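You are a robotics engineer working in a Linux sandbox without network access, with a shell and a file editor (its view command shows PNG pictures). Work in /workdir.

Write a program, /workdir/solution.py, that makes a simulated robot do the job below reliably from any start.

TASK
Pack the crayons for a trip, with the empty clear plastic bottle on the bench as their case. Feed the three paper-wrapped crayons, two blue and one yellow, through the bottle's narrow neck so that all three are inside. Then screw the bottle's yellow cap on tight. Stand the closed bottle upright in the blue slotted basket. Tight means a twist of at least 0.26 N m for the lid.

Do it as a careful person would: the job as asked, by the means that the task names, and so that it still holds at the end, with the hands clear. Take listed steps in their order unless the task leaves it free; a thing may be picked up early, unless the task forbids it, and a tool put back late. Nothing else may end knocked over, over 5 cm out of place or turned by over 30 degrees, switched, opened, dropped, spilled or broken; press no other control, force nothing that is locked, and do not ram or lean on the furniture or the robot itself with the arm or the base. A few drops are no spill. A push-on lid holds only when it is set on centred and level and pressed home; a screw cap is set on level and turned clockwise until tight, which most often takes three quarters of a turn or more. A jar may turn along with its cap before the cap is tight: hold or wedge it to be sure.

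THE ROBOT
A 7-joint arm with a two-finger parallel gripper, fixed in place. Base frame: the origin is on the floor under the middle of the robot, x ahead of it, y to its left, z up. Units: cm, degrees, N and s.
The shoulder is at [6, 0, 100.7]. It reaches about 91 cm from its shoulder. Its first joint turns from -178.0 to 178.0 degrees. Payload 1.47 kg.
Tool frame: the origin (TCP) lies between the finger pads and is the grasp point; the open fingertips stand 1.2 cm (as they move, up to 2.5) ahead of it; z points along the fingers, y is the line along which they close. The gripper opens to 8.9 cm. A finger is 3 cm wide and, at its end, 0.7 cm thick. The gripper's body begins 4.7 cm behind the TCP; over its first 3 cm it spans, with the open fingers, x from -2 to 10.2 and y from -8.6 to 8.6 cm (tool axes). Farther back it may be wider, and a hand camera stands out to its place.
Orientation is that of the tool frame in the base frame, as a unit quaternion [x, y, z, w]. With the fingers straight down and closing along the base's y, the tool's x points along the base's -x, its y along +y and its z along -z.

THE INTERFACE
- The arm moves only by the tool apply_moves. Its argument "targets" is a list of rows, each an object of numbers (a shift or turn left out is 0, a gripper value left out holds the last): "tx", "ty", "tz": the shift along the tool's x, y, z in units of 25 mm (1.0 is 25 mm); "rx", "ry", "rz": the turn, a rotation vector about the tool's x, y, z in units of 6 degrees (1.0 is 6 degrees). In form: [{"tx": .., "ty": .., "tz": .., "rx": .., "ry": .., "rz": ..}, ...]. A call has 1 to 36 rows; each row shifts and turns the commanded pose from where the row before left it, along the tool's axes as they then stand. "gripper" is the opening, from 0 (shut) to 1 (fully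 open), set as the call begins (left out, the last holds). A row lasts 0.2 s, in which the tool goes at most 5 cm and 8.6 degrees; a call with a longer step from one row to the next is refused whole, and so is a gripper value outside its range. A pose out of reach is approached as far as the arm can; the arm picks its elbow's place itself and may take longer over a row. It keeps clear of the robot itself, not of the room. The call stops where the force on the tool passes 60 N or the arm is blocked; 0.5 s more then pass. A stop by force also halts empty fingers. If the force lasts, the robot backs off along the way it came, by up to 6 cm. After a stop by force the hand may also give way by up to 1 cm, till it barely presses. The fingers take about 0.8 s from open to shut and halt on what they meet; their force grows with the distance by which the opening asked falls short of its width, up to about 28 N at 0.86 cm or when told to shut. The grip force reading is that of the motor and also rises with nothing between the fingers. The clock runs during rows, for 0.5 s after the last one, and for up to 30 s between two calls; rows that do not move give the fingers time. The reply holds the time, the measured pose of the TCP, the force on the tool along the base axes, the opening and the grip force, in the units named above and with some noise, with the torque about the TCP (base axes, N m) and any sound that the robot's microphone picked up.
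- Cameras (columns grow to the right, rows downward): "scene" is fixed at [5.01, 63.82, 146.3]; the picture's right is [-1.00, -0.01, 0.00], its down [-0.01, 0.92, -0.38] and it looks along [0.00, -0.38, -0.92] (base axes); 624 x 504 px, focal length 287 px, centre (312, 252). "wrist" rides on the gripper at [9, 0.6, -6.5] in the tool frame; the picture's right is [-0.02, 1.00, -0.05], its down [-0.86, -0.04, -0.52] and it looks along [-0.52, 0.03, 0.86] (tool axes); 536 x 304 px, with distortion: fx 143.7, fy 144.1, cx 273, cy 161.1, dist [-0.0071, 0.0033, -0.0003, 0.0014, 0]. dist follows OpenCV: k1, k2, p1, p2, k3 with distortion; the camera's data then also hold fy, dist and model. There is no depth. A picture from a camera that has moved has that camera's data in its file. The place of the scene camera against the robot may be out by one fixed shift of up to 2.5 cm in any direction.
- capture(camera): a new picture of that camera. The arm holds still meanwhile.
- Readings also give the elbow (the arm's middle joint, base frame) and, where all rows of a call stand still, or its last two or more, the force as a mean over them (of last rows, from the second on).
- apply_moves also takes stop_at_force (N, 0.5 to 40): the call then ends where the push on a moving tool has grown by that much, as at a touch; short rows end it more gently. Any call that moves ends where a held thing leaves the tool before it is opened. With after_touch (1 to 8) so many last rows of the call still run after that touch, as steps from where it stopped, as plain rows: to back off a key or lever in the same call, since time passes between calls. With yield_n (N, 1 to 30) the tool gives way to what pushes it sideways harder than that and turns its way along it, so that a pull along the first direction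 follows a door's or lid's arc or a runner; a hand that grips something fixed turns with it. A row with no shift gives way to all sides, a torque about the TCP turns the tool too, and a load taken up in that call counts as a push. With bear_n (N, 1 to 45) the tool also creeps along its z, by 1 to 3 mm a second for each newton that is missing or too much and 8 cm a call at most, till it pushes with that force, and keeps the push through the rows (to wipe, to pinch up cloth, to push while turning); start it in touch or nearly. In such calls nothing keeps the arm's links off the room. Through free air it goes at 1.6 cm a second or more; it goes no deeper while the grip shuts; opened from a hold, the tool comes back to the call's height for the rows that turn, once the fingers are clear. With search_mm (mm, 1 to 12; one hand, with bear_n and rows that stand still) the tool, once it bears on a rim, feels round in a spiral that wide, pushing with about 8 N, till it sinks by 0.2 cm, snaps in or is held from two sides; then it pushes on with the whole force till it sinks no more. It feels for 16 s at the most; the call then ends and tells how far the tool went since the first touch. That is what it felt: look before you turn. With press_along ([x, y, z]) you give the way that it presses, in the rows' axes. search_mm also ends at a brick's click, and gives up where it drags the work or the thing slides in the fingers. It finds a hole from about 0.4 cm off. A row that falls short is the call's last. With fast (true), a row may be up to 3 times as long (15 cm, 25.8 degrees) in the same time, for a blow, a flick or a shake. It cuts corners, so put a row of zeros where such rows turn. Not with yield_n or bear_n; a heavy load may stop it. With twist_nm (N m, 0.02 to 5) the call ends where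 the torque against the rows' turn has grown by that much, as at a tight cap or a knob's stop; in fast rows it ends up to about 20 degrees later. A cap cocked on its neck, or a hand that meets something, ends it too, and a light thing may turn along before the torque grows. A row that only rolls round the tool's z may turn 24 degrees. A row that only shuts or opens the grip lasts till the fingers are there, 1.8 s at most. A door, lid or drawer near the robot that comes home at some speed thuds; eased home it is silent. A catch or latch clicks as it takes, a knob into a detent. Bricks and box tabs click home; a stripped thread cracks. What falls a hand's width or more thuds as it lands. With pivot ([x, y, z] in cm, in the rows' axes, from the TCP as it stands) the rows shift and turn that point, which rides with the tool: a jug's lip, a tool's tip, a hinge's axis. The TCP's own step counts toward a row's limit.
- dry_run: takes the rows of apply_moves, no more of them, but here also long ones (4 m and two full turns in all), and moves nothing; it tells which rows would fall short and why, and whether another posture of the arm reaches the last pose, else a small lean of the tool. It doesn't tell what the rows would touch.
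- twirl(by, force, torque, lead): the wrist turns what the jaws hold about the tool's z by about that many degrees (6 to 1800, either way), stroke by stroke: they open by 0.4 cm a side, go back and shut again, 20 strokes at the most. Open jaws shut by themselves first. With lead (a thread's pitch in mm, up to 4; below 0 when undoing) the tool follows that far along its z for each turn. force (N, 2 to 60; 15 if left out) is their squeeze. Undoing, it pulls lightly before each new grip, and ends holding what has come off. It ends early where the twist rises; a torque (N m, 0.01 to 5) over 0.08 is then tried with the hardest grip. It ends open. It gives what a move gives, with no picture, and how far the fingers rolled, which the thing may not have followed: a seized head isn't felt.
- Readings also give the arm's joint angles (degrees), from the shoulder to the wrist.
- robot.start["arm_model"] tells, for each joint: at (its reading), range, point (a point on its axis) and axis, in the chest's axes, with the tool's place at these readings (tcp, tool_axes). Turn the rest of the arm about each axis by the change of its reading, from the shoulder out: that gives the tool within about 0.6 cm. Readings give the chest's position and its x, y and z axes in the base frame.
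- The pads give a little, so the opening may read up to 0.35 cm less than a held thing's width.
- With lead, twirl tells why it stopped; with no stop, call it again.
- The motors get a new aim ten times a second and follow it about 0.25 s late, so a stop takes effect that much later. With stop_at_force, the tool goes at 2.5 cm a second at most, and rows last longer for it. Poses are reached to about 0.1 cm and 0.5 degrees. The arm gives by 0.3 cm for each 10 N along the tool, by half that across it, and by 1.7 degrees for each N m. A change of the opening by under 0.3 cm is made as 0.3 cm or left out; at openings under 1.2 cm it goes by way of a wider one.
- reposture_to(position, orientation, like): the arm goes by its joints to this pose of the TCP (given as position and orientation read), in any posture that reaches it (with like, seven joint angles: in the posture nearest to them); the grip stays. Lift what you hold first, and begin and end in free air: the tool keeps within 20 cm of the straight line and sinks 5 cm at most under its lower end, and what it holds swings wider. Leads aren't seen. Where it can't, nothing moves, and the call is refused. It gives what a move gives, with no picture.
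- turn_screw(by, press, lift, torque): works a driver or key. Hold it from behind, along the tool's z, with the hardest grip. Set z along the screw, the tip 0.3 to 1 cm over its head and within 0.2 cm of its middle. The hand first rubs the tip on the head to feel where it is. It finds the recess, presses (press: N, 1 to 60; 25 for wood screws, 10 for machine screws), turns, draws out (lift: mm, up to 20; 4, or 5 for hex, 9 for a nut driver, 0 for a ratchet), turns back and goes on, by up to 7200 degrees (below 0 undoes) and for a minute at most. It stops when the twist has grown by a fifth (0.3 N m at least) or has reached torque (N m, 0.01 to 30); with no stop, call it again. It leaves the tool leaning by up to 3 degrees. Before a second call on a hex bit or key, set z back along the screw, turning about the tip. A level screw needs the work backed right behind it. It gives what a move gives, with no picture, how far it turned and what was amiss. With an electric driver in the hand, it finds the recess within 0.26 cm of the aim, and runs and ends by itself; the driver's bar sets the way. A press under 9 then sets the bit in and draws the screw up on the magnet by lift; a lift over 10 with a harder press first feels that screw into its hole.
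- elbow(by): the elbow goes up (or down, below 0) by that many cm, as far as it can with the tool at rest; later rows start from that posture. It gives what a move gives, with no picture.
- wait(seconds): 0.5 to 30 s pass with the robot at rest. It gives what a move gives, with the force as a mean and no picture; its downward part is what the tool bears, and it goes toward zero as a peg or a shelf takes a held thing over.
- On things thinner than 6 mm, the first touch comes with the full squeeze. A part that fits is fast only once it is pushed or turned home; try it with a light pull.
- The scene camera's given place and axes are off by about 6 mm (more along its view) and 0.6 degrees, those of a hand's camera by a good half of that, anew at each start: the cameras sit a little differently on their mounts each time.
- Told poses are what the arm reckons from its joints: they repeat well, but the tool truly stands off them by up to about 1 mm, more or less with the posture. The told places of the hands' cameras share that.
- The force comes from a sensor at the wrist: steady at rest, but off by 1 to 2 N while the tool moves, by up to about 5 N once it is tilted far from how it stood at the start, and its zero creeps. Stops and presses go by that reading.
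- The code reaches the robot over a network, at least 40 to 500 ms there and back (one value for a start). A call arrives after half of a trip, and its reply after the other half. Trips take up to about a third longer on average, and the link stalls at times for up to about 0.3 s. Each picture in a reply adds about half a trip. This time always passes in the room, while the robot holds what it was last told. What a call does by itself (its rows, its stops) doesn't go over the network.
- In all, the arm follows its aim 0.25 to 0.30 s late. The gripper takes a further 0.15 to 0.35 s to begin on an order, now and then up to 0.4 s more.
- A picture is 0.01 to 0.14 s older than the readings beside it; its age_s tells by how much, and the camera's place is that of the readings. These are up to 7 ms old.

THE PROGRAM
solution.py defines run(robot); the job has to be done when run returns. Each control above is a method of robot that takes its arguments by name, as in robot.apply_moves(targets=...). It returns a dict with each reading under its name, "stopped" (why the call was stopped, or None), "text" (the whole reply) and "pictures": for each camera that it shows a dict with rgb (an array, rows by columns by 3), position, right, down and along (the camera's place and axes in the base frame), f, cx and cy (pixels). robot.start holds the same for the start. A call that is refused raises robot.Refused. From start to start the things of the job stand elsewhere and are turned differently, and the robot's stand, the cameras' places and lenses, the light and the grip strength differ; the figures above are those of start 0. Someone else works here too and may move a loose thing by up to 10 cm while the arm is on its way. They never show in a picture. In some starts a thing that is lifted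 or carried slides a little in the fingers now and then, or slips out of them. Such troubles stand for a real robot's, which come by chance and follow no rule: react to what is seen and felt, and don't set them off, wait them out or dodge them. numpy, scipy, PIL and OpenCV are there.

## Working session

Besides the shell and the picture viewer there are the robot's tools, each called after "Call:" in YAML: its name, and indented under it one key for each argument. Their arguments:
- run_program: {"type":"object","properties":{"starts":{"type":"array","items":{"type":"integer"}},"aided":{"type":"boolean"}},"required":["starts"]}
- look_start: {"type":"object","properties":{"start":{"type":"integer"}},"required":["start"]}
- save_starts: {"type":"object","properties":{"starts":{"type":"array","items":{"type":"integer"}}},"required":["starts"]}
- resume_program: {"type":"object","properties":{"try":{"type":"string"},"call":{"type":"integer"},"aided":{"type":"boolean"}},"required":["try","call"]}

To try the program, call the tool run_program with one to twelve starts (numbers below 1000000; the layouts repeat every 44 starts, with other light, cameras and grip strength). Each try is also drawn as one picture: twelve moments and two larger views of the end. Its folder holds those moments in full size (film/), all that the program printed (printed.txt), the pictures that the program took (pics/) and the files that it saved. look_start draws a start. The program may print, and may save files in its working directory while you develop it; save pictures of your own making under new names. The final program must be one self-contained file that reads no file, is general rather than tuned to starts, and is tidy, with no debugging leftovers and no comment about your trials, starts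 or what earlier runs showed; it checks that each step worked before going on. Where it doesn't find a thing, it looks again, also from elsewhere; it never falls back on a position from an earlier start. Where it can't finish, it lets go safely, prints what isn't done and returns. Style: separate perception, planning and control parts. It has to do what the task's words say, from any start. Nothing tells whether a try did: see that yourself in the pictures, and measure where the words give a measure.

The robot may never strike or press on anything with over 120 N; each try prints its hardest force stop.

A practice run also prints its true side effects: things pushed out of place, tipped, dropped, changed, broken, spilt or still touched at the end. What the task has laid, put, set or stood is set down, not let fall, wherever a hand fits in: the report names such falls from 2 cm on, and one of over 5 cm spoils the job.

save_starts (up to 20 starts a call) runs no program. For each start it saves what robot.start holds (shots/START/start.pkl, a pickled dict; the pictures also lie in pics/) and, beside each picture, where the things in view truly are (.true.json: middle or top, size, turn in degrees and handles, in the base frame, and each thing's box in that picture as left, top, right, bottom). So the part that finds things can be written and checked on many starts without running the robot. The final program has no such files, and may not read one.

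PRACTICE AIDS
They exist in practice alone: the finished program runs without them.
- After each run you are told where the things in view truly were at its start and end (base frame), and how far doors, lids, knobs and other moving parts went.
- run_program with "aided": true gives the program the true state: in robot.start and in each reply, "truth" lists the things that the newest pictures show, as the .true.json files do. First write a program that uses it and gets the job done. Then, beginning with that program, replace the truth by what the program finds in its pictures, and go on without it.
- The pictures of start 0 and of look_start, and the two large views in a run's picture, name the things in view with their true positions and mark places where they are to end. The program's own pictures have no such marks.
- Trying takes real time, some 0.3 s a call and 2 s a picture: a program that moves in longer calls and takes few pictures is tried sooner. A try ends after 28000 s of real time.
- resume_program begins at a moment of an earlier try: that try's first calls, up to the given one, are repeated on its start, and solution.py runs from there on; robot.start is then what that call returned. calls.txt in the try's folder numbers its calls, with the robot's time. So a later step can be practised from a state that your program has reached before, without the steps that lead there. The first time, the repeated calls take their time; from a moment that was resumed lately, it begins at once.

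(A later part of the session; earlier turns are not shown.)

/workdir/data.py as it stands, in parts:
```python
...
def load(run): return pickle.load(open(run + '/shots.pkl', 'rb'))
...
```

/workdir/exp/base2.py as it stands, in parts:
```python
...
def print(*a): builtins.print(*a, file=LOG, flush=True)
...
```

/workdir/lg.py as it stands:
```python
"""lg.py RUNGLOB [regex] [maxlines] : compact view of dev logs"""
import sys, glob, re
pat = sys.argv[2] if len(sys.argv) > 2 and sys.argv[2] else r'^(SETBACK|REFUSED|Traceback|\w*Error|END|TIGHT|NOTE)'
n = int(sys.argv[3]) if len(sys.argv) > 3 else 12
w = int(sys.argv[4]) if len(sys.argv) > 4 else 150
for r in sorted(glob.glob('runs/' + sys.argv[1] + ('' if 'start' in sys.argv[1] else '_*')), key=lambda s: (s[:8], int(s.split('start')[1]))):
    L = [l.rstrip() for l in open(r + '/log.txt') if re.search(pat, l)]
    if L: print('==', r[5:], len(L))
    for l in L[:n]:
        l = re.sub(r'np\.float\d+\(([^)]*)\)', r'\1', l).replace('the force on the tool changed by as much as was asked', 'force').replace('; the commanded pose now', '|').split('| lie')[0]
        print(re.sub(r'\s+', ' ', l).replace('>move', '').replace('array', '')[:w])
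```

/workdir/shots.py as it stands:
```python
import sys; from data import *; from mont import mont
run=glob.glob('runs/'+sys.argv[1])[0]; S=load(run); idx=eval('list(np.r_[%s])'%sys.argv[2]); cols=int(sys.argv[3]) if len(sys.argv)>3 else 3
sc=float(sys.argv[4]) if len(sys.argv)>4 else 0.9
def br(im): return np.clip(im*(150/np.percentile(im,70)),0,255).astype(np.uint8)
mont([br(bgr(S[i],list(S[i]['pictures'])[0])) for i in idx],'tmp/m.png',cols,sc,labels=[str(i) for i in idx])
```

```bash
cd /workdir && python3 lg.py 060_start1034 "PLAN the bottle|RING|SCENE|SETB|HELD|REL" 60 220 | tail -42 | head -30; python3 shots.py 060_start1034 97,98,99 2 1.5
```

```text
SETBACK the crayon slipped | None
SCENE 76.17 [56.25 43.06] ring [15.41 65.41 96.13] cap [41.78 37.16 76.93] [(12.6, 49.3, 313, 'y', 0.89), (5.2, 50.7, 324, 'b', 0.86), (11.5, 6.0, 140, 'b', 0.58), (0.9, 107.6, 292, 'y', 0.58)]
182 shot 69 pick_crayon>take>look HELD crayon [0.35 0.06 3.29] tilt 2
PLAN the bottle 0.2
187 shot 70 feed_crayon>sight_bottle>look HELD crayon [0.38 0.02 3.43] tilt 53
RING [15.56 65.51 96.12] 0.85 0.18
189 shot 71 feed_crayon>look HELD crayon [0.36 0.02 3.31] tilt 90
191 shot 72 feed_crayon>look HELD crayon [0.37 0.01 3.36] tilt 90
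202 shot 74 pick_crayon>take>look HELD crayon [0.38 0.04 3.3 ] tilt 21
PLAN the bottle 0.19
207 shot 75 feed_crayon>sight_bottle>look HELD crayon [0.29 0.05 3.45] tilt 57
RING [15.54 65.53 96.12] 0.87 0.03
209 shot 76 feed_crayon>look HELD crayon [0.26 0.01 3.42] tilt 93
211 shot 77 feed_crayon>look HELD crayon [ 0.24 -0.03 3.42] tilt 93
SCENE 76.16 [56.2 43.13] ring [15.47 65.47 96.12] cap [41.81 37.16 76.89] [(58.4, 6.5, 230, 'b', 0.57), (36.1, 18.6, 140, 'y', 0.56), (-3.6, 22.7, 186, 'b', 0.56), (24.5, 19.9, 320, 'b', 0.56)]
PLAN the bottle CapGrasp(yaw=81.77323993802639, pitch=0.0) 2.71
RING [15.45 65.4 96.12] 0.73 0.07
SETBACK the arm was stopped on its way | stopped in row 3: the held thing left the tool; the commanded pose is now the measured one
SCENE 76.16 [56.26 43.1 ] ring None cap [41.81 37.1 76.99] [(70.1, 18.7, 231, 'b', 0.6), (23.0, 79.4, 186, 'y', 0.58), (66.3, 21.8, 231, 'y', 0.55), (18.2, 13.5, 84, 'b', 0.54)]
SETBACK the bottle isn't to be seen | None
SCENE 76.16 [56.23 43.07] ring None cap [41.84 37.15 77. ] [(-8.2, 55.1, 140, 'b', 0.59), (67.9, 21.1, 230, 'b', 0.57), (85.3, 36.4, 83, 'b', 0.56), (77.7, 34.8, 50, 'y', 0.54)]
SETBACK the bottle isn't to be seen | None
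SCENE 76.16 [56.28 43.11] ring None cap [41.81 37.19 76.93] [(17.1, 11.2, 94, 'b', 0.6), (39.6, 65.8, 52, 'y', 0.59), (52.8, 49.7, 28, 'y', 0.59), (24.0, 20.3, 320, 'b', 0.57)]
SETBACK the bottle isn't to be seen | None
SCENE 76.16 [56.26 43.1 ] ring None cap [41.81 37.13 76.96] [(25.9, 88.0, 259, 'y', 0.57), (59.2, 13.2, 51, 'y', 0.56), (17.8, 53.5, 170, 'b', 0.56), (70.0, 38.9, 323, 'b', 0.55)]
SETBACK the bottle isn't to be seen | None
SCENE 76.16 [56.24 43.13] ring None cap [41.81 37.15 77.01] [(60.5, 15.0, 42, 'y', 0.58), (-8.0, 55.0, 139, 'b', 0.56), (79.3, 36.6, 50, 'y', 0.55), (82.6, 40.8, 54, 'y', 0.55)]
SETBACK the bottle isn't to be seen | None
SCENE 76.16 [56.28 43.11] ring None cap [41.8 37.19 76.94] [(23.7, 20.6, 140, 'b', 0.58), (14.2, 45.6, 290, 'y', 0.58), (84.2, 34.2, 71, 'y', 0.58), (36.1, 18.7, 140, 'y', 0.55)]
SETBACK the bottle isn't to be seen | None
```

```bash
cd /workdir && cat src/a_head.py src/c2_plan.py src/d_arm.py
```

```text
"""Pack three crayons into a bottle, screw its cap on tight and stand it in the blue basket.

The program has four parts: perception (pictures to places), planning (places to poses),
control (poses to robot calls) and the job, which joins them and checks every step.
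Units are cm, degrees, N and N m; places are in the base frame unless said otherwise.
"""
from contextlib import suppress
from copy import copy
from dataclasses import dataclass, replace
from functools import cached_property
from itertools import compress, product

import cv2
import numpy as np
from scipy import ndimage, optimize
from scipy.spatial.transform import Rotation

# Usual sizes of the things; their places and the heights that matter are measured.
BENCH_HEIGHT = 76.0
CRAYON_LENGTH, CRAYON_RADIUS = 9.2, 0.4
CAP_RADIUS, CAP_BORE, CAP_HEIGHT, CAP_CROWN = 1.58, 1.4, 1.3, 0.35
CAP_SEEMS = 0.48  # The height of the middle of the yellow that the cap and its shadow show.
HEAD_HEIGHT, HEAD_RISE = 1.84, 0.55  # Cap and ring as one, and their middle above the ring.
BOTTLE_RADIUS, BOTTLE_HEIGHT = 3.2, 21.3
RING_RADIUS, RING_DEPTH = 1.45, 1.34
BASKET_FOOT_RADIUS, BASKET_RIM_RADIUS, BASKET_HEIGHT = 7.0, 10.35, 21.0

# The hand.
FULL_OPENING = 8.9
FINGER_REACH, FINGER_HALF_WIDTH = 2.5, 1.5
FINGER_EDGES = [  # An open finger's outline as the camera sees it; y counts from the pad.
    ((-1.37, 0.0, -1.8), (-1.37, 0.0, 0.5)), ((-0.8, 0.0, 1.12), (0.8, 0.0, 1.12)),
    ((1.5, 0.3, 1.18), (1.5, 0.6, 1.18)), ((1.5, 0.79, -0.1), (1.5, 0.79, 0.9)),
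    ((0.81, 1.41, -2.0), (0.81, 1.41, -0.7))]

FOREARM_RADIUS, COLUMN_RADIUS = 7.5, 7.0
STAND_POLE, STAND_RADIUS = np.array([-10.0, 17.7, 0.0]), 32.0

SEARCH_REACH = 14.0
HEIGHT_ERROR = 0.6  # How far a height from crossing rays may be off.
SURE = 0.72
UP = np.array([0.0, 0.0, 1.0])


# ======================================================================================
# Geometry
# ======================================================================================

def turn(axis, degrees):
    return Rotation.from_euler(axis, degrees, degrees=True).as_matrix()


def heading(degrees):
    angle = np.radians(degrees)
    return np.stack([np.cos(angle), np.sin(angle), 0 * angle], -1)


def bearing(vector):
    return float(np.degrees(np.arctan2(vector[1], vector[0])))


def flat_distance(a, b):
    return np.linalg.norm(np.asarray(a)[..., :2] - np.asarray(b)[..., :2], axis=-1)


def at_height(point, z):
    return np.array([point[0], point[1], z])


def hand_axes(yaw, pitch=0.0):
    """Fingers down with the camera toward yaw; pitch swings the fingers to the camera's side."""
    return turn("z", yaw) @ np.diag([1.0, -1.0, -1.0]) @ turn("y", pitch)


@dataclass(frozen=True)
class Pose:
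    position: np.ndarray
    axes: np.ndarray

    def shifted(self, shift):
        return Pose(self.position + shift, self.axes)

    def to_base(self, points):
        return self.position + np.asarray(points) @ self.axes.T

    def to_tool(self, points):
        return (np.asarray(points) - self.position) @ self.axes

    @staticmethod
    def placing(tool_point, place, axes):
        """The pose with these axes that brings a point of the tool frame to a place."""
        return Pose(place - axes @ tool_point, axes)


def circle(radius, count=32):
    angles = np.linspace(0, 2 * np.pi, count, endpoint=False)
    return radius * np.column_stack([np.cos(angles), np.sin(angles), np.zeros(count)])


def square(half, step):
    """A level grid of offsets around the origin; x runs along its first index."""
    steps = np.arange(-round(half / step), round(half / step) + 1) * step
    return np.stack(np.meshgrid(steps, steps, [0.0], indexing="ij"), -1)[:, :, 0]


def finger_reach(opening):
    return float(np.interp(opening, [3.0, 4.5, 6.5, FULL_OPENING], [FINGER_REACH, 2.4, 2.05, 1.25]))


def gripper_boxes(opening):
    """The fingers, their knuckles and the palm as (x, y, z) ranges in the tool frame."""
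    inner, tip = opening / 2, finger_reach(opening)
    finger = np.array([[(-1.5, 1.5), (inner, inner + 0.8), (tip - 1.2, tip)],
                       [(-1.5, 1.5), (inner, inner + 1.4), (tip - 4.5, tip - 1.2)],
                       [(-1.2, 1.2), (0.9 * inner, inner + 3.4), (-4.0, tip - 4.2)],
                       [(-0.7, 0.7), (0.6 * inner, 0.8 * inner + 5.5), (-6.8, -4.0)]])
    palm = [(-2.0, 2.0), (-5.3, 5.3), (-8.0, -4.7)]
    return np.array([*finger, *np.sort(finger * [[1], [-1], [1]]), palm])


def surface_points(boxes, spacing):
    points = []
    for box in boxes:
        steps = [np.linspace(low, high, int((high - low) / spacing) + 2) for low, high in box]
        grid = np.stack(np.meshgrid(*steps, indexing="ij"), -1).reshape(-1, 3)
        points.append(grid[np.isclose(grid[:, :, None], box).any((1, 2))])
    return np.vstack(points)


def hand_points(opening):
    """Points all over the hand in the tool frame: gripper, body, wrist, camera and fittings."""
    body = [circle(1.0, 16) * [depth, width, 0] + z * UP for z, depth, width in (
        (-5, 3.3, 5.5), (-8, 3.6, 5.6), (-12, 3.8, 5.5), (-15.5, 3.9, 5.0), (-19, 3.9, 3.9),
        (-22, 3.9, 3.9), (-25, 3.9, 3.9), (-28, 3.9, 3.9), (-31, 3.5, 3.5))]
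    fittings = np.array([[(7.6, 11.6), (-1.6, 1.6), (-10.7, -6.5)],
                         [(3.8, 8.0), (-0.5, 0.5), (-13.0, -10.5)],
                         [(-6.0, -3.7), (-1.6, 1.6), (-12.8, -9.0)],
                         [(-0.9, 0.9), (-5.6, -3.8), (-18.6, -16.5)]])
    return np.vstack([surface_points(gripper_boxes(opening), 2.9), *body,
                      surface_points(fittings, 2.9)])


@dataclass
class Option:
    """One way to do a step: the poses that the hand passes, its cost, and what it stands for."""
    poses: list
    cost: float = 0.0
    label: object = None
    way_in: list = None
    posture: np.ndarray = None


class Planner:
    """Picks the option that the arm can follow best without coming near to other things."""
    FREE_AIR = 30.0

    def __init__(self, kinematics):
        self.kinematics = kinematics

    def _rate(self, scene, options, posture, points):
        """The options that are in reach, best first, each with its cost with and without risk."""
        stages, reached, rated = [], True, []
        for poses in zip(*(option.poses for option in options)):
            postures, solved = self.kinematics.solve(poses, stages[-1] if stages else None)
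            stages.append(postures)
            reached &= solved
        for option, *postures in compress(zip(options, *stages), np.atleast_1d(reached)):
            swept, postures = np.vstack([pose.to_base(points) for pose in option.poses]), np.array(postures)
            cost = option.cost + self._strain(postures) + np.abs(postures[0] - posture).max() / 400
            rated.append((cost + self._risk(scene, swept, postures), cost, option, postures, swept))
        return sorted((row for row in rated if row[0] < 100), key=lambda row: row[0])

    def choose_path(self, scene, options, posture, points):
        """The best of options that begin where the hand is, or None."""
        rated = self._rate(scene, options, posture, points)
        return replace(rated[0][2], cost=rated[0][0]) if rated else None

    def choose(self, scene, options, posture, points):
        """The best option for a hand made of these points, or None.

        It comes with the poses that lead to it from free air, and the posture for the first.
        """
        best = Option([], 100.0)
        for least, cost, option, postures, swept in self._rate(scene, options, posture, points)[:40]:
            if least > best.cost - 0.3:
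                break
            for way, entry, detour in self._ways_in(scene, option.poses[0], postures[0], points):
                corners = [pose.to_base(points) for pose in (*way, option.poses[0])]
                passed = [swept, *np.linspace(*corners[:2], 16), *np.linspace(*corners[1:], 4)]
                total = cost + detour + self._strain(entry[None]) + self._risk(
                    scene, np.vstack(passed), np.vstack([postures, np.linspace(entry, postures[0], 4)]))
                if total < best.cost:
                    best = replace(option, cost=total, way_in=way, posture=entry)
        return best if best.poses else None

    def _ways_in(self, scene, pose, posture, points):
        """Ways down from free air, on a slant or with a last step sideways, that are in reach."""
        lowest = pose.to_base(points[points[:, 2] < FINGER_REACH + 0.1])[:, 2].min()
        rise = max(scene.bench + self.FREE_AIR - lowest, 0)
        inward = heading(bearing(self.kinematics.shoulder - pose.position))
        backward = -at_height(pose.axes[:, 2], 0)
        bends = [(slant, 0 * UP) for slant in (0 * UP, 0.3 * inward, 0.6 * inward, 0.5 * backward,
                                               1.2 * backward)]
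        bends += [(0 * UP, step * way) for step, way in product((3.0, 8.0), heading(YAWS[::3]))]
        ways = [[pose.shifted(step + rise * (UP + slant)), pose.shifted(step)] for slant, step in bends]
        detours = [np.linalg.norm(slant) + np.linalg.norm(step) / 8 for slant, step in bends]
        entries, reached = self.kinematics.solve([way[0] for way in ways], [posture] * len(ways))
        return compress(zip(ways, entries, detours), reached)

    def _strain(self, postures):
        """A cost for postures near a joint's limit, or with a straight elbow or wrist."""
        spare = np.minimum(postures - self.kinematics.low, self.kinematics.high - postures).min(1)
        return (2 * ramp(spare, 15, 0) + 2 * ramp(postures[:, 3], 45, 15)
                + 6 * ramp(np.abs(postures[:, 5]), 25, 5)).max()

    def _risk(self, scene, points, postures):
        """A cost for coming near to things with these points and the forearm; 100 for a touch."""
        joints = self.kinematics.forward(postures)[2]
        forearm = np.linspace(joints[:, 3], joints[:, 5], 8).reshape(-1, 3)

        def gap(thing, of=points):
            return min(thing.distance(of).min(), thing.distance(forearm).min() - FOREARM_RADIUS)

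        risk = 100 * (min(points[:, 2].min() + 0.1, forearm[:, 2].min() - FOREARM_RADIUS) < scene.bench)
        links = np.vstack([forearm, (joints[:, 1] + joints[:, 3]) / 2])
        stand = min(flat_distance(links, STAND_POLE).min() - FOREARM_RADIUS,
                    flat_distance(points, STAND_POLE).min() - 2,
                    flat_distance(points, self.kinematics.shoulder).min() - COLUMN_RADIUS - 3)
        risk += np.interp(stand, [0.0, 2.0, 6.0], [100, 5, 0])
        if scene.bottle:
            risk += np.interp(gap(scene.bottle), [0.3, 1.0, 2.0, 5.0], [100, 8, 2, 0])
        if scene.basket:
            risk += np.interp(gap(scene.basket), [0.0, 0.6, 1.5, 4.0], [100, 6, 1, 0])
        high = points[:, 2] > scene.bench + 7
        risk += np.interp(gap(scene.clutter, points[high]), [-3.0, -1.0, 1.0, 4.0], [100, 12, 2, 0])
        low = points[~high]
        if len(low):
            risk += 8 * ramp(scene.clutter.distance(low), 1.0, -2.0).max() ** 2
            gaps = [crayon_distance(seen, low).min() for seen in scene.crayons if seen.score > SURE]
            if scene.cap is not None:
                gaps.append(np.linalg.norm(low - scene.cap, axis=1).min() - CAP_RADIUS)
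            risk += 6 * ramp(min(gaps, default=1.0), 0.9, 0.2)
        return risk

    def waypoints(self, scene, posture, option, points, straight):
        """Poses and postures for a swing to the entry, raised wherever the hand would dip.

        A straight swing keeps what the hand carries over the bench.
        """
        count = int(np.abs(option.posture - posture)[:6].max() / (35 if straight else 50)) + 2
        postures = np.linspace(posture, option.posture, count + 1)
        places, frames = self.kinematics.forward(postures)[:2]
        line = np.linspace(places[0], places[-1], count + 1) if straight else places
        poses = [Pose(*pose) for pose in zip(line, frames)][1:-1]
        poses = [pose.shifted(max(scene.bench + self.FREE_AIR - pose.to_base(points)[:, 2].min(), 0) * UP)
                 for pose in poses]
        needed = np.linalg.norm([pose.position for pose in poses] - places[1:-1], axis=1) > 1.5
        postures, reached = self.kinematics.solve(poses, postures[1:-1])
        return [*compress(zip(poses, postures), reached & needed), (option.way_in[0], option.posture)]


def survey_poses(shoulder, shift):
    """Poses high over the bench from which the camera looks down on all that is in reach."""
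    arcs = ((46.0, 124.0, 25.0, np.linspace(102, -23, 6)), (36.0, 108.0, 20.0, np.linspace(-15, 100, 6)),
            (62.0, 108.0, 30.0, np.linspace(103, -11, 7)))
    return [Pose(at_height(shoulder + (radius + abs(shift) / 2) * heading(azimuth + shift), height),
                 hand_axes(azimuth + 3 * shift, pitch))
            for radius, height, pitch, azimuths in arcs for azimuth in azimuths]


YAWS = np.arange(0.0, 360.0, 15.0)
HOVER = 4.0


def pinch_pose(place, yaw, pitch):
    """The pose in which the lowest edge or corner of the fingers is at this place."""
    corner = np.array([-FINGER_HALF_WIDTH * np.sign(pitch), 0.0, FINGER_REACH])
    return Pose.placing(corner, place, hand_axes(yaw, pitch))


@dataclass
class CrayonGrasp:
    """A pinch behind a crayon's middle, with the fingers leaning toward its free end."""
    flip: int
    pitch: float
    offset: float
    skew: float

    @property
    def final(self):
        """Whether the crayon can go into the bottle from this hold, or has to be laid down again."""
        return abs(self.skew) <= 20 and self.pitch >= 20 and self.offset > 1

    @property
    def cost(self):
        return (abs(self.pitch - 35) / 15 + abs(self.offset - 2.0) / 2 + 0.3 * self.flip
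                + abs(self.skew) / 8 + (0 if self.final else 4))

    def pose(self, crayon, bench):
        yaw = crayon.yaw + 180 * self.flip
        place = at_height(crayon.place - self.offset * heading(yaw), bench)
        return pinch_pose(place, yaw + self.skew, self.pitch)


@dataclass
class CapGrasp:
    """A pinch across the cap; it can be screwed on only from a hold straight from above."""
    yaw: float
    pitch: float

    @property
    def final(self):
        return self.pitch == 0

    @property
    def cost(self):
        return 0 if self.final else 4 + abs(self.pitch) / 50

    def pose(self, cap, bench):
        back = np.sign(self.pitch) * np.interp(abs(self.pitch), [12, 25, 50], [1.3, 0.5, 0.0])
        return pinch_pose(at_height(cap - back * heading(self.yaw), bench + 0.2), self.yaw, self.pitch)


CRAYON_GRASPS = [CrayonGrasp(flip, pitch, offset, skew) for flip, pitch, offset, skew in product(
    (0, 1), (0.0, 12.0, 25.0, 35.0, 45.0, 55.0), (2.0, 0.0, -2.0), (0, -20, 20, -40, 40, -60, 60))]
CAP_GRASPS = [CapGrasp(*angles) for angles in product(YAWS, (0.0, -6.0, 6.0, -12.0, 12.0, 25.0, 38.0, 50.0))]


def free_spots(scene, shoulder, near):
    """Roomy places on the bench, in easy reach and best near this place, with their costs."""
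    places, bare = scene.bare[:, :3], scene.bare[:, 3]
    room = [scene.clutter.distance(places + 2 * UP) + 3, scene.clutter.distance(places + 16 * UP)]
    room += [vessel.distance(places + 14 * UP) for vessel in scene.vessels]
    room += [crayon_distance(seen, places) for seen in scene.crayons if seen.score > SURE]
    room += [] if scene.cap is None else [flat_distance(places, scene.cap) - 3]
    costs = (np.interp(bare, [2, 4, 6, 10], [10, 3, 1, 0]) + np.interp(np.min(room, 0), [3, 8, 14], [30, 4, 0])
             + np.interp(flat_distance(places, shoulder), [25, 39, 47, 60, 90], [10, 0, 0, 10, 60])
             + flat_distance(places, near) / 15)
    spots = []
    for place, cost in zip(places[np.argsort(costs)], np.sort(costs)):
        if len(spots) < 10 and all(flat_distance(place, other) > 3.5 for other, _ in spots):
            spots.append((place, cost))
    return spots


def stow_paths(scene, shoulder, pose, foot):
    """Paths for a bottle that hangs from the hand: up, over the basket's rim and down inside.

    High up the arm doesn't reach far, so there the hand leans back and the foot swings out.
    """
    def standing(place, height, lean):
        axes = hand_axes(bearing(place - shoulder), lean)
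        return Pose.placing(foot, at_height(place, scene.bench + height), axes)

    basket, options = scene.basket, []
    for above, lean, inward in product((3.0, 6.0), (8.0, 14.0, 20.0, 26.0, 32.0), (0.0, 1.0, 2.0)):
        goal = basket.foot - inward * heading(bearing(basket.foot - shoulder))
        height = basket.heights[-1] + above
        corners = [standing(pose.to_base(foot), height, min(lean, 14.0)), standing(goal, height, lean),
                   standing(goal, 2.0, 0.0)]
        poses = [*poses_between(pose, corners[0], 5)[1:], *poses_between(*corners[:2], 9)[1:],
                 *poses_between(*corners[1:], 4)[1:]]
        options.append(Option(poses, above / 10 + lean / 15 + inward, corners))
    return options


def poses_between(first, last, count):
    twist = Rotation.from_matrix(first.axes.T @ last.axes).as_rotvec()
    return [Pose(first.position + share * (last.position - first.position),
                 first.axes @ Rotation.from_rotvec(share * twist).as_matrix())
            for share in np.linspace(0, 1, count)]


# ======================================================================================
# Control
# ======================================================================================

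ROW_UNITS = np.array([2.5, 2.5, 2.5, 6.0, 6.0, 6.0])


class Setback(Exception):
    """A step didn't work."""


class Arm:
    """The robot's calls, in terms of poses in the base frame."""

    def __init__(self, robot):
        self.robot, self.reading = robot, robot.start
        self.aim = self.pose
        self.mount, self.zero = np.zeros(6), np.zeros(2)

    @property
    def pose(self):
        return Pose(np.array(self.reading["position"]),
                    Rotation.from_quat(self.reading["orientation"]).as_matrix())

    @property
    def posture(self):
        return np.array(self.reading["joint angles"])

    @property
    def opening(self):
        return self.reading["opening"]

    @property
    def load(self):
        """The upward force on the tool and the torque against a clockwise turn."""
        return np.array([self.reading["ft_force"][2], self.reading["moment"][2]]) - self.zero

    @property
    def stopped(self):
        return self.reading["stopped"] or ""

    @property
    def dropped(self):
        return "left the tool" in self.stopped

    @property
    def twisted(self):
        return "torque" in self.stopped

    def look(self, *held):
        picture = self.robot.capture(camera="wrist")["pictures"]["wrist"]
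        return View(picture, self.pose, self.opening, self.mount, held)

    def grip(self, width):
        self.reading = self.robot.apply_moves(targets=[{"tz": 0.0}], gripper=width / FULL_OPENING)

    def release(self, width):
        """Lets go gently, and then opens to this width."""
        self.grip(self.opening + 0.4)
        self.grip(width)

    def rest(self):
        self.reading = self.robot.wait(seconds=0.5)
        return self.load

    def tare(self):
        self.zero = self.zero + np.mean([self.rest(), self.rest()], 0)

    def swing(self, pose, posture):
        """Goes by the joints, through free air."""
        try:
            self.reading = self.robot.reposture_to(
                position=pose.position.tolist(), like=posture.tolist(),
                orientation=Rotation.from_matrix(pose.axes).as_quat().tolist())
        except self.robot.Refused:
            self.rest()
            return False
        self.aim = self.pose if self.stopped else pose
        return not self.stopped

    def _run(self, steps, goal, **options):
        """Sends steps (cm and degrees, in the tool's axes); tells whether nothing stopped them."""
        rows = [dict(zip(("tx", "ty", "tz", "rx", "ry", "rz"), (step / ROW_UNITS).tolist()))
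                for step in steps]
        for first in range(0, len(rows), 36):
            self.reading = self.robot.apply_moves(targets=rows[first:first + 36], **options)
            if self.stopped or "out of reach" in self.reading["text"]:
                self.aim = self.pose
                return False
        self.aim = goal
        return True

    def move(self, goal, pace=3.0, turn_pace=6.0, **options):
        """Goes straight, at these cm and degrees a row; tells whether nothing stopped it."""
        shift = goal.position - self.aim.position
        twist = Rotation.from_matrix(self.aim.axes.T @ goal.axes).as_rotvec(degrees=True)
        count = int(max(np.linalg.norm(shift) / pace, np.linalg.norm(twist) / turn_pace) + 0.999)
        steps = [np.r_[shift @ pose.axes, twist] / count
                 for pose in poses_between(self.aim, goal, count + 1)[:-1]]
        return self._run(steps, goal, **options)

    def spin(self, degrees, pace, **options):
        """Rolls the hand round its own axis, clockwise as seen from behind."""
        count = int(abs(degrees) / pace) + 1
        return self._run([np.array([0, 0, 0, 0, 0, degrees / count])] * count,
                         Pose(self.aim.position, self.aim.axes @ turn("z", degrees)), **options)

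    def settle(self, goal):
        """Goes a short way and takes out what the arm is off by."""
        self.move(goal, pace=1.0, turn_pace=4.0)
        pose = self.pose
        self.move(Pose(self.aim.position + goal.position - pose.position,
                       goal.axes @ pose.axes.T @ self.aim.axes))

    def rise(self, height, pace=1.0):
        return self.move(self.aim.shifted(height * UP), pace)

    def touch_down(self, depth, force=2.5, pace=0.15):
        """Sinks gently by at most this much; tells whether it met something."""
        self.move(self.aim.shifted(-depth * UP), pace, stop_at_force=force)
        return bool(self.stopped)

    def press(self, place, force, lowest=0.0):
        """Bears down with this force, aiming off for the arm's sag to stay upright over the place."""
        for _ in range(16):
            pose, now = self.pose, self.load[0]
            goal = float(np.clip(force, now - 20, now + min(max(now, 6), 14)))
            upright = Pose(at_height(place, pose.position[2]), hand_axes(bearing(pose.axes[:, 0])))
            sag = self.aim.position - pose.position
            bend = Rotation.from_matrix(self.aim.axes @ pose.axes.T).as_rotvec() * [1, 1, 0]
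            growth = goal / now if now > 5 else 1.0
            depth = sag[2] * growth if now > 12 else sag[2] - 0.05 * (goal - now)
            sag, bend = at_height(sag * growth, depth), bend * growth
            aim = Pose(upright.position + sag, Rotation.from_rotvec(bend).as_matrix() @ upright.axes)
            if not self.move(aim, 0.3, 1.5) or self.pose.position[2] < lowest:
                return False
            if goal == force and abs(self.load[0] - force) < 1.2:
                return True
        return False
```

View /workdir/tmp/m.png

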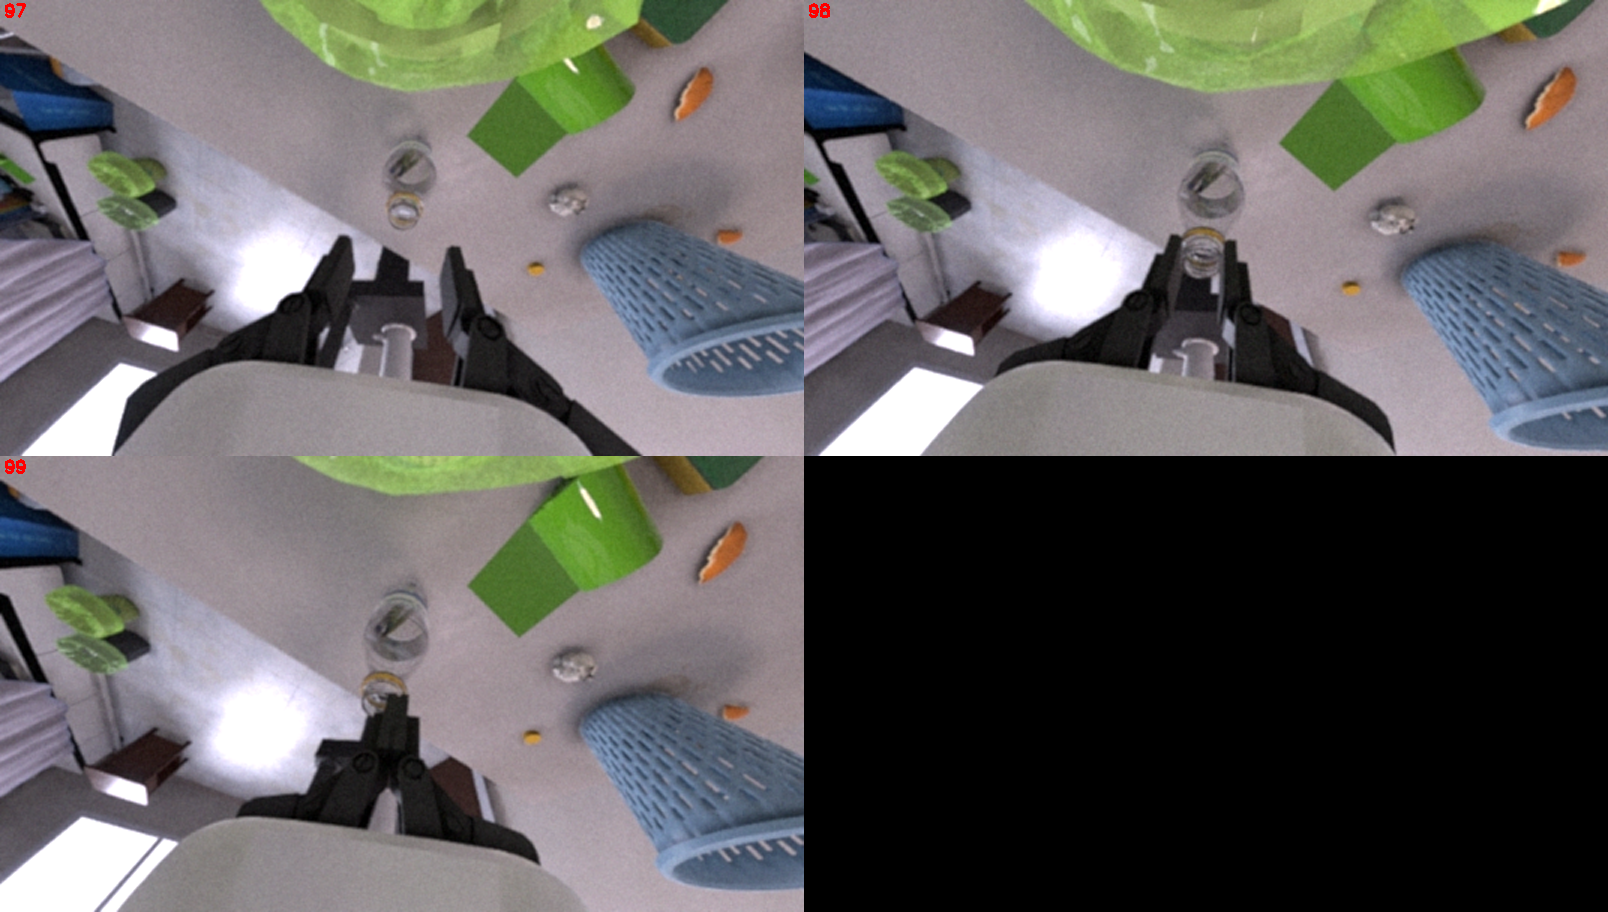

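```bash
cd /workdir && cat exp/dev.py | head -90; python3 lg.py 060_start1034 "^(26[4-9]|27[0-4]) " 40 200; ls -d tries/060_start1034 runs/060_start1034 2>/dev/null; cat shots.py
```

```text
# ---- development wrapper ----
import pickle, builtins, time as _time, traceback, inspect
np.set_printoptions(precision=2, suppress=True, linewidth=200)
LOG = open('log.txt', 'w')
def log(*a): builtins.print(*[np.round(x, 2) if isinstance(x, float) else x for x in a], file=LOG, flush=True)
class Spy:
    def __init__(s, robot):
        s.r = robot; s.start = robot.start; s.Refused = robot.Refused; s.last = robot.start; s.shots = []; s.n = 0; s.truth = []; s.pic = 0; s.inside = 0
    def where(s):
        return '>'.join(f.function for f in inspect.stack(0)[2:6][::-1] if f.function not in ('run', '_run', 'attempt', 'do', '<listcomp>', '<module>', 'main'))
    def __getattr__(s, name):
        def call(**kw):
            try: r = getattr(s.r, name)(**kw)
            except s.r.Refused as e:
                log('REFUSED', s.where(), name, e); raise
            s.n += 1
            if name == 'capture':
                s.pic += 1; s.truth = r.get('truth') or []
                for B in [t for t in s.truth if t['name'] == 'water bottle']:
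                    k = sum(t['name'] == 'crayon' and np.linalg.norm(np.subtract(t['centre'], B['centre']) * [1, 1, 0.25]) < 3.4 and t['tilt'] > 20 for t in s.truth)
                    if k > s.inside: s.inside = k; log('INSIDE', k)
                s.shots.append({**{k: v for k, v in s.last.items() if k != 'pictures'}, **r, 'tag': s.where(), 'n': s.n})
                if 'survey' not in s.where(): log('%3d' % s.n, '   shot', len(s.shots) - 1, s.where(), s.held())
            else:
                s.last = r
                extra = [l for l in r['text'].split('\n') if l.split(':')[0] not in ('time', 'position', 'orientation', 'ft_force', 'moment', 'opening', 'gripper_force', 'joint angles', 'elbow', 'chest position', 'chest axes') and not l.startswith(('joints allow', 'mean force'))]
                if 'survey' not in s.where() or r['stopped']:
                    log('%3d' % s.n, r['time'], s.where(), np.array(r['position']), 'F', np.array(r['ft_force']).round(1), 'Mz', r['moment'][2], 'op', r['opening'], 'q' + str(np.array(r['joint angles']).astype(int)) if name == 'reposture_to' else '', ' | '.join(extra)[:160])
            return r
        return call
    def held(s):
        P = Pose(np.array(s.last['position']), Rotation.from_quat(s.last['orientation']).as_matrix()); out = ''
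        for t in s.truth:
            if t['name'] in ('crayon', 'lid') and np.linalg.norm(P.to_tool(t['centre'])) < 6: out += ' HELD %s %s tilt %s' % (t['name'], P.to_tool(t['centre']), t['tilt'])
        L, B = [[t for t in s.truth if t['name'] == n] for n in ('lid', 'water bottle')]
        if L and B and abs(L[0]['centre'][2] - B[0]['centre'][2] - 10.7) < 1 and flat_distance(L[0]['centre'], B[0]['centre']) < 1: out += ' REL %d' % ((L[0]['yaw'] - B[0]['yaw']) % 360)
        return out
_run = run
def run(robot):
    global SPY
    SPY = Spy(robot); t0 = _time.process_time()
    try: _run(SPY)
    except Exception: log(traceback.format_exc()); raise
    finally:
        log('cpu', _time.process_time() - t0)
        pickle.dump(SPY.shots, open('shots.pkl', 'wb'))
== 060_start1034 3
264 403.5 follow><genexpr> [ 15.45 65.47 100.02] F [-0.5 -0.2 1.2] Mz -0.03 op 2.09
265 405.1 follow><genexpr> [ 16.39 63.28 100.04] F [-0.5 -0.3 0.9] Mz -0.02 op 0.0 stopped in row 3: the held thing left the tool; the commanded pose is now the measured one
266 shot 99 look
runs/060_start1034
import sys; from data import *; from mont import mont
run=glob.glob('runs/'+sys.argv[1])[0]; S=load(run); idx=eval('list(np.r_[%s])'%sys.argv[2]); cols=int(sys.argv[3]) if len(sys.argv)>3 else 3
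sc=float(sys.argv[4]) if len(sys.argv)>4 else 0.9
def br(im): return np.clip(im*(150/np.percentile(im,70)),0,255).astype(np.uint8)
mont([br(bgr(S[i],list(S[i]['pictures'])[0])) for i in idx],'tmp/m.png',cols,sc,labels=[str(i) for i in idx])
```

```bash
cd /workdir && python3 - <<'E'
from data import *
S=load('runs/060_start1034')
for i in range(96,104):
    print(i,S[i]['n'],S[i]['time'],[ (t['name'],np.round(t['centre'],2).tolist(),t.get('tilt'),t.get('yaw')) for t in S[i].get('truth',[]) if t['name'] in('water bottle','crayon')])
E
sed -n 262,272p runs/060_start1034/calls.txt | cut -c1-260; cat runs/060_start1034/printed.txt | tail -12 | cut -c1-400
```

```text
96 253 378.6 [('water bottle', [15.5, 65.5, 86.8], 0, 151.0)]
97 258 394.3 [('crayon', [13.9, 65.5, 81.1], 87, 2.0), ('crayon', [15.5, 64.7, 80.7], 123, -167.0), ('crayon', [15.3, 66.0, 80.8], 118, -131.0), ('water bottle', [15.5, 65.5, 86.8], 0, 151.0)]
98 263 401.1 [('crayon', [13.9, 65.5, 81.1], 87, 2.0), ('crayon', [15.5, 64.7, 80.7], 123, -167.0), ('crayon', [15.3, 66.0, 80.8], 118, -131.0), ('water bottle', [15.5, 65.5, 86.8], 0, 151.0)]
99 266 405.1 [('crayon', [13.9, 64.9, 81.3], 91, 27.0), ('crayon', [15.6, 64.2, 80.8], 125, -157.0), ('crayon', [15.2, 65.6, 81.0], 123, -128.0), ('water bottle', [15.4, 64.5, 87.0], 5, 154.0)]
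100 271 414.0 [('water bottle', [15.7, 51.8, 79.3], 90, -178.0)]
101 273 416.4 [('water bottle', [15.7, 51.8, 79.3], 90, -178.0)]
102 275 418.2 [('water bottle', [15.7, 51.8, 79.3], 90, -178.0)]
103 277 420.6 [('water bottle', [15.7, 51.8, 79.3], 90, -178.0)]
262 401.1 s apply_moves
263 401.3 s capture
264 403.5 s apply_moves
265 405.1 s apply_moves
266 405.3 s capture
267 409.3 s apply_moves
268 410.6 s apply_moves
269 412.5 s apply_moves
270 414.0 s reposture_to
271 414.2 s capture
272 416.4 s reposture_to
Giving up: the bottle isn't to be seen.
Not done: the cap isn't on the bottle; the cap wasn't felt to take 0.26 N m; the closed bottle isn't seen to stand in the basket.
```

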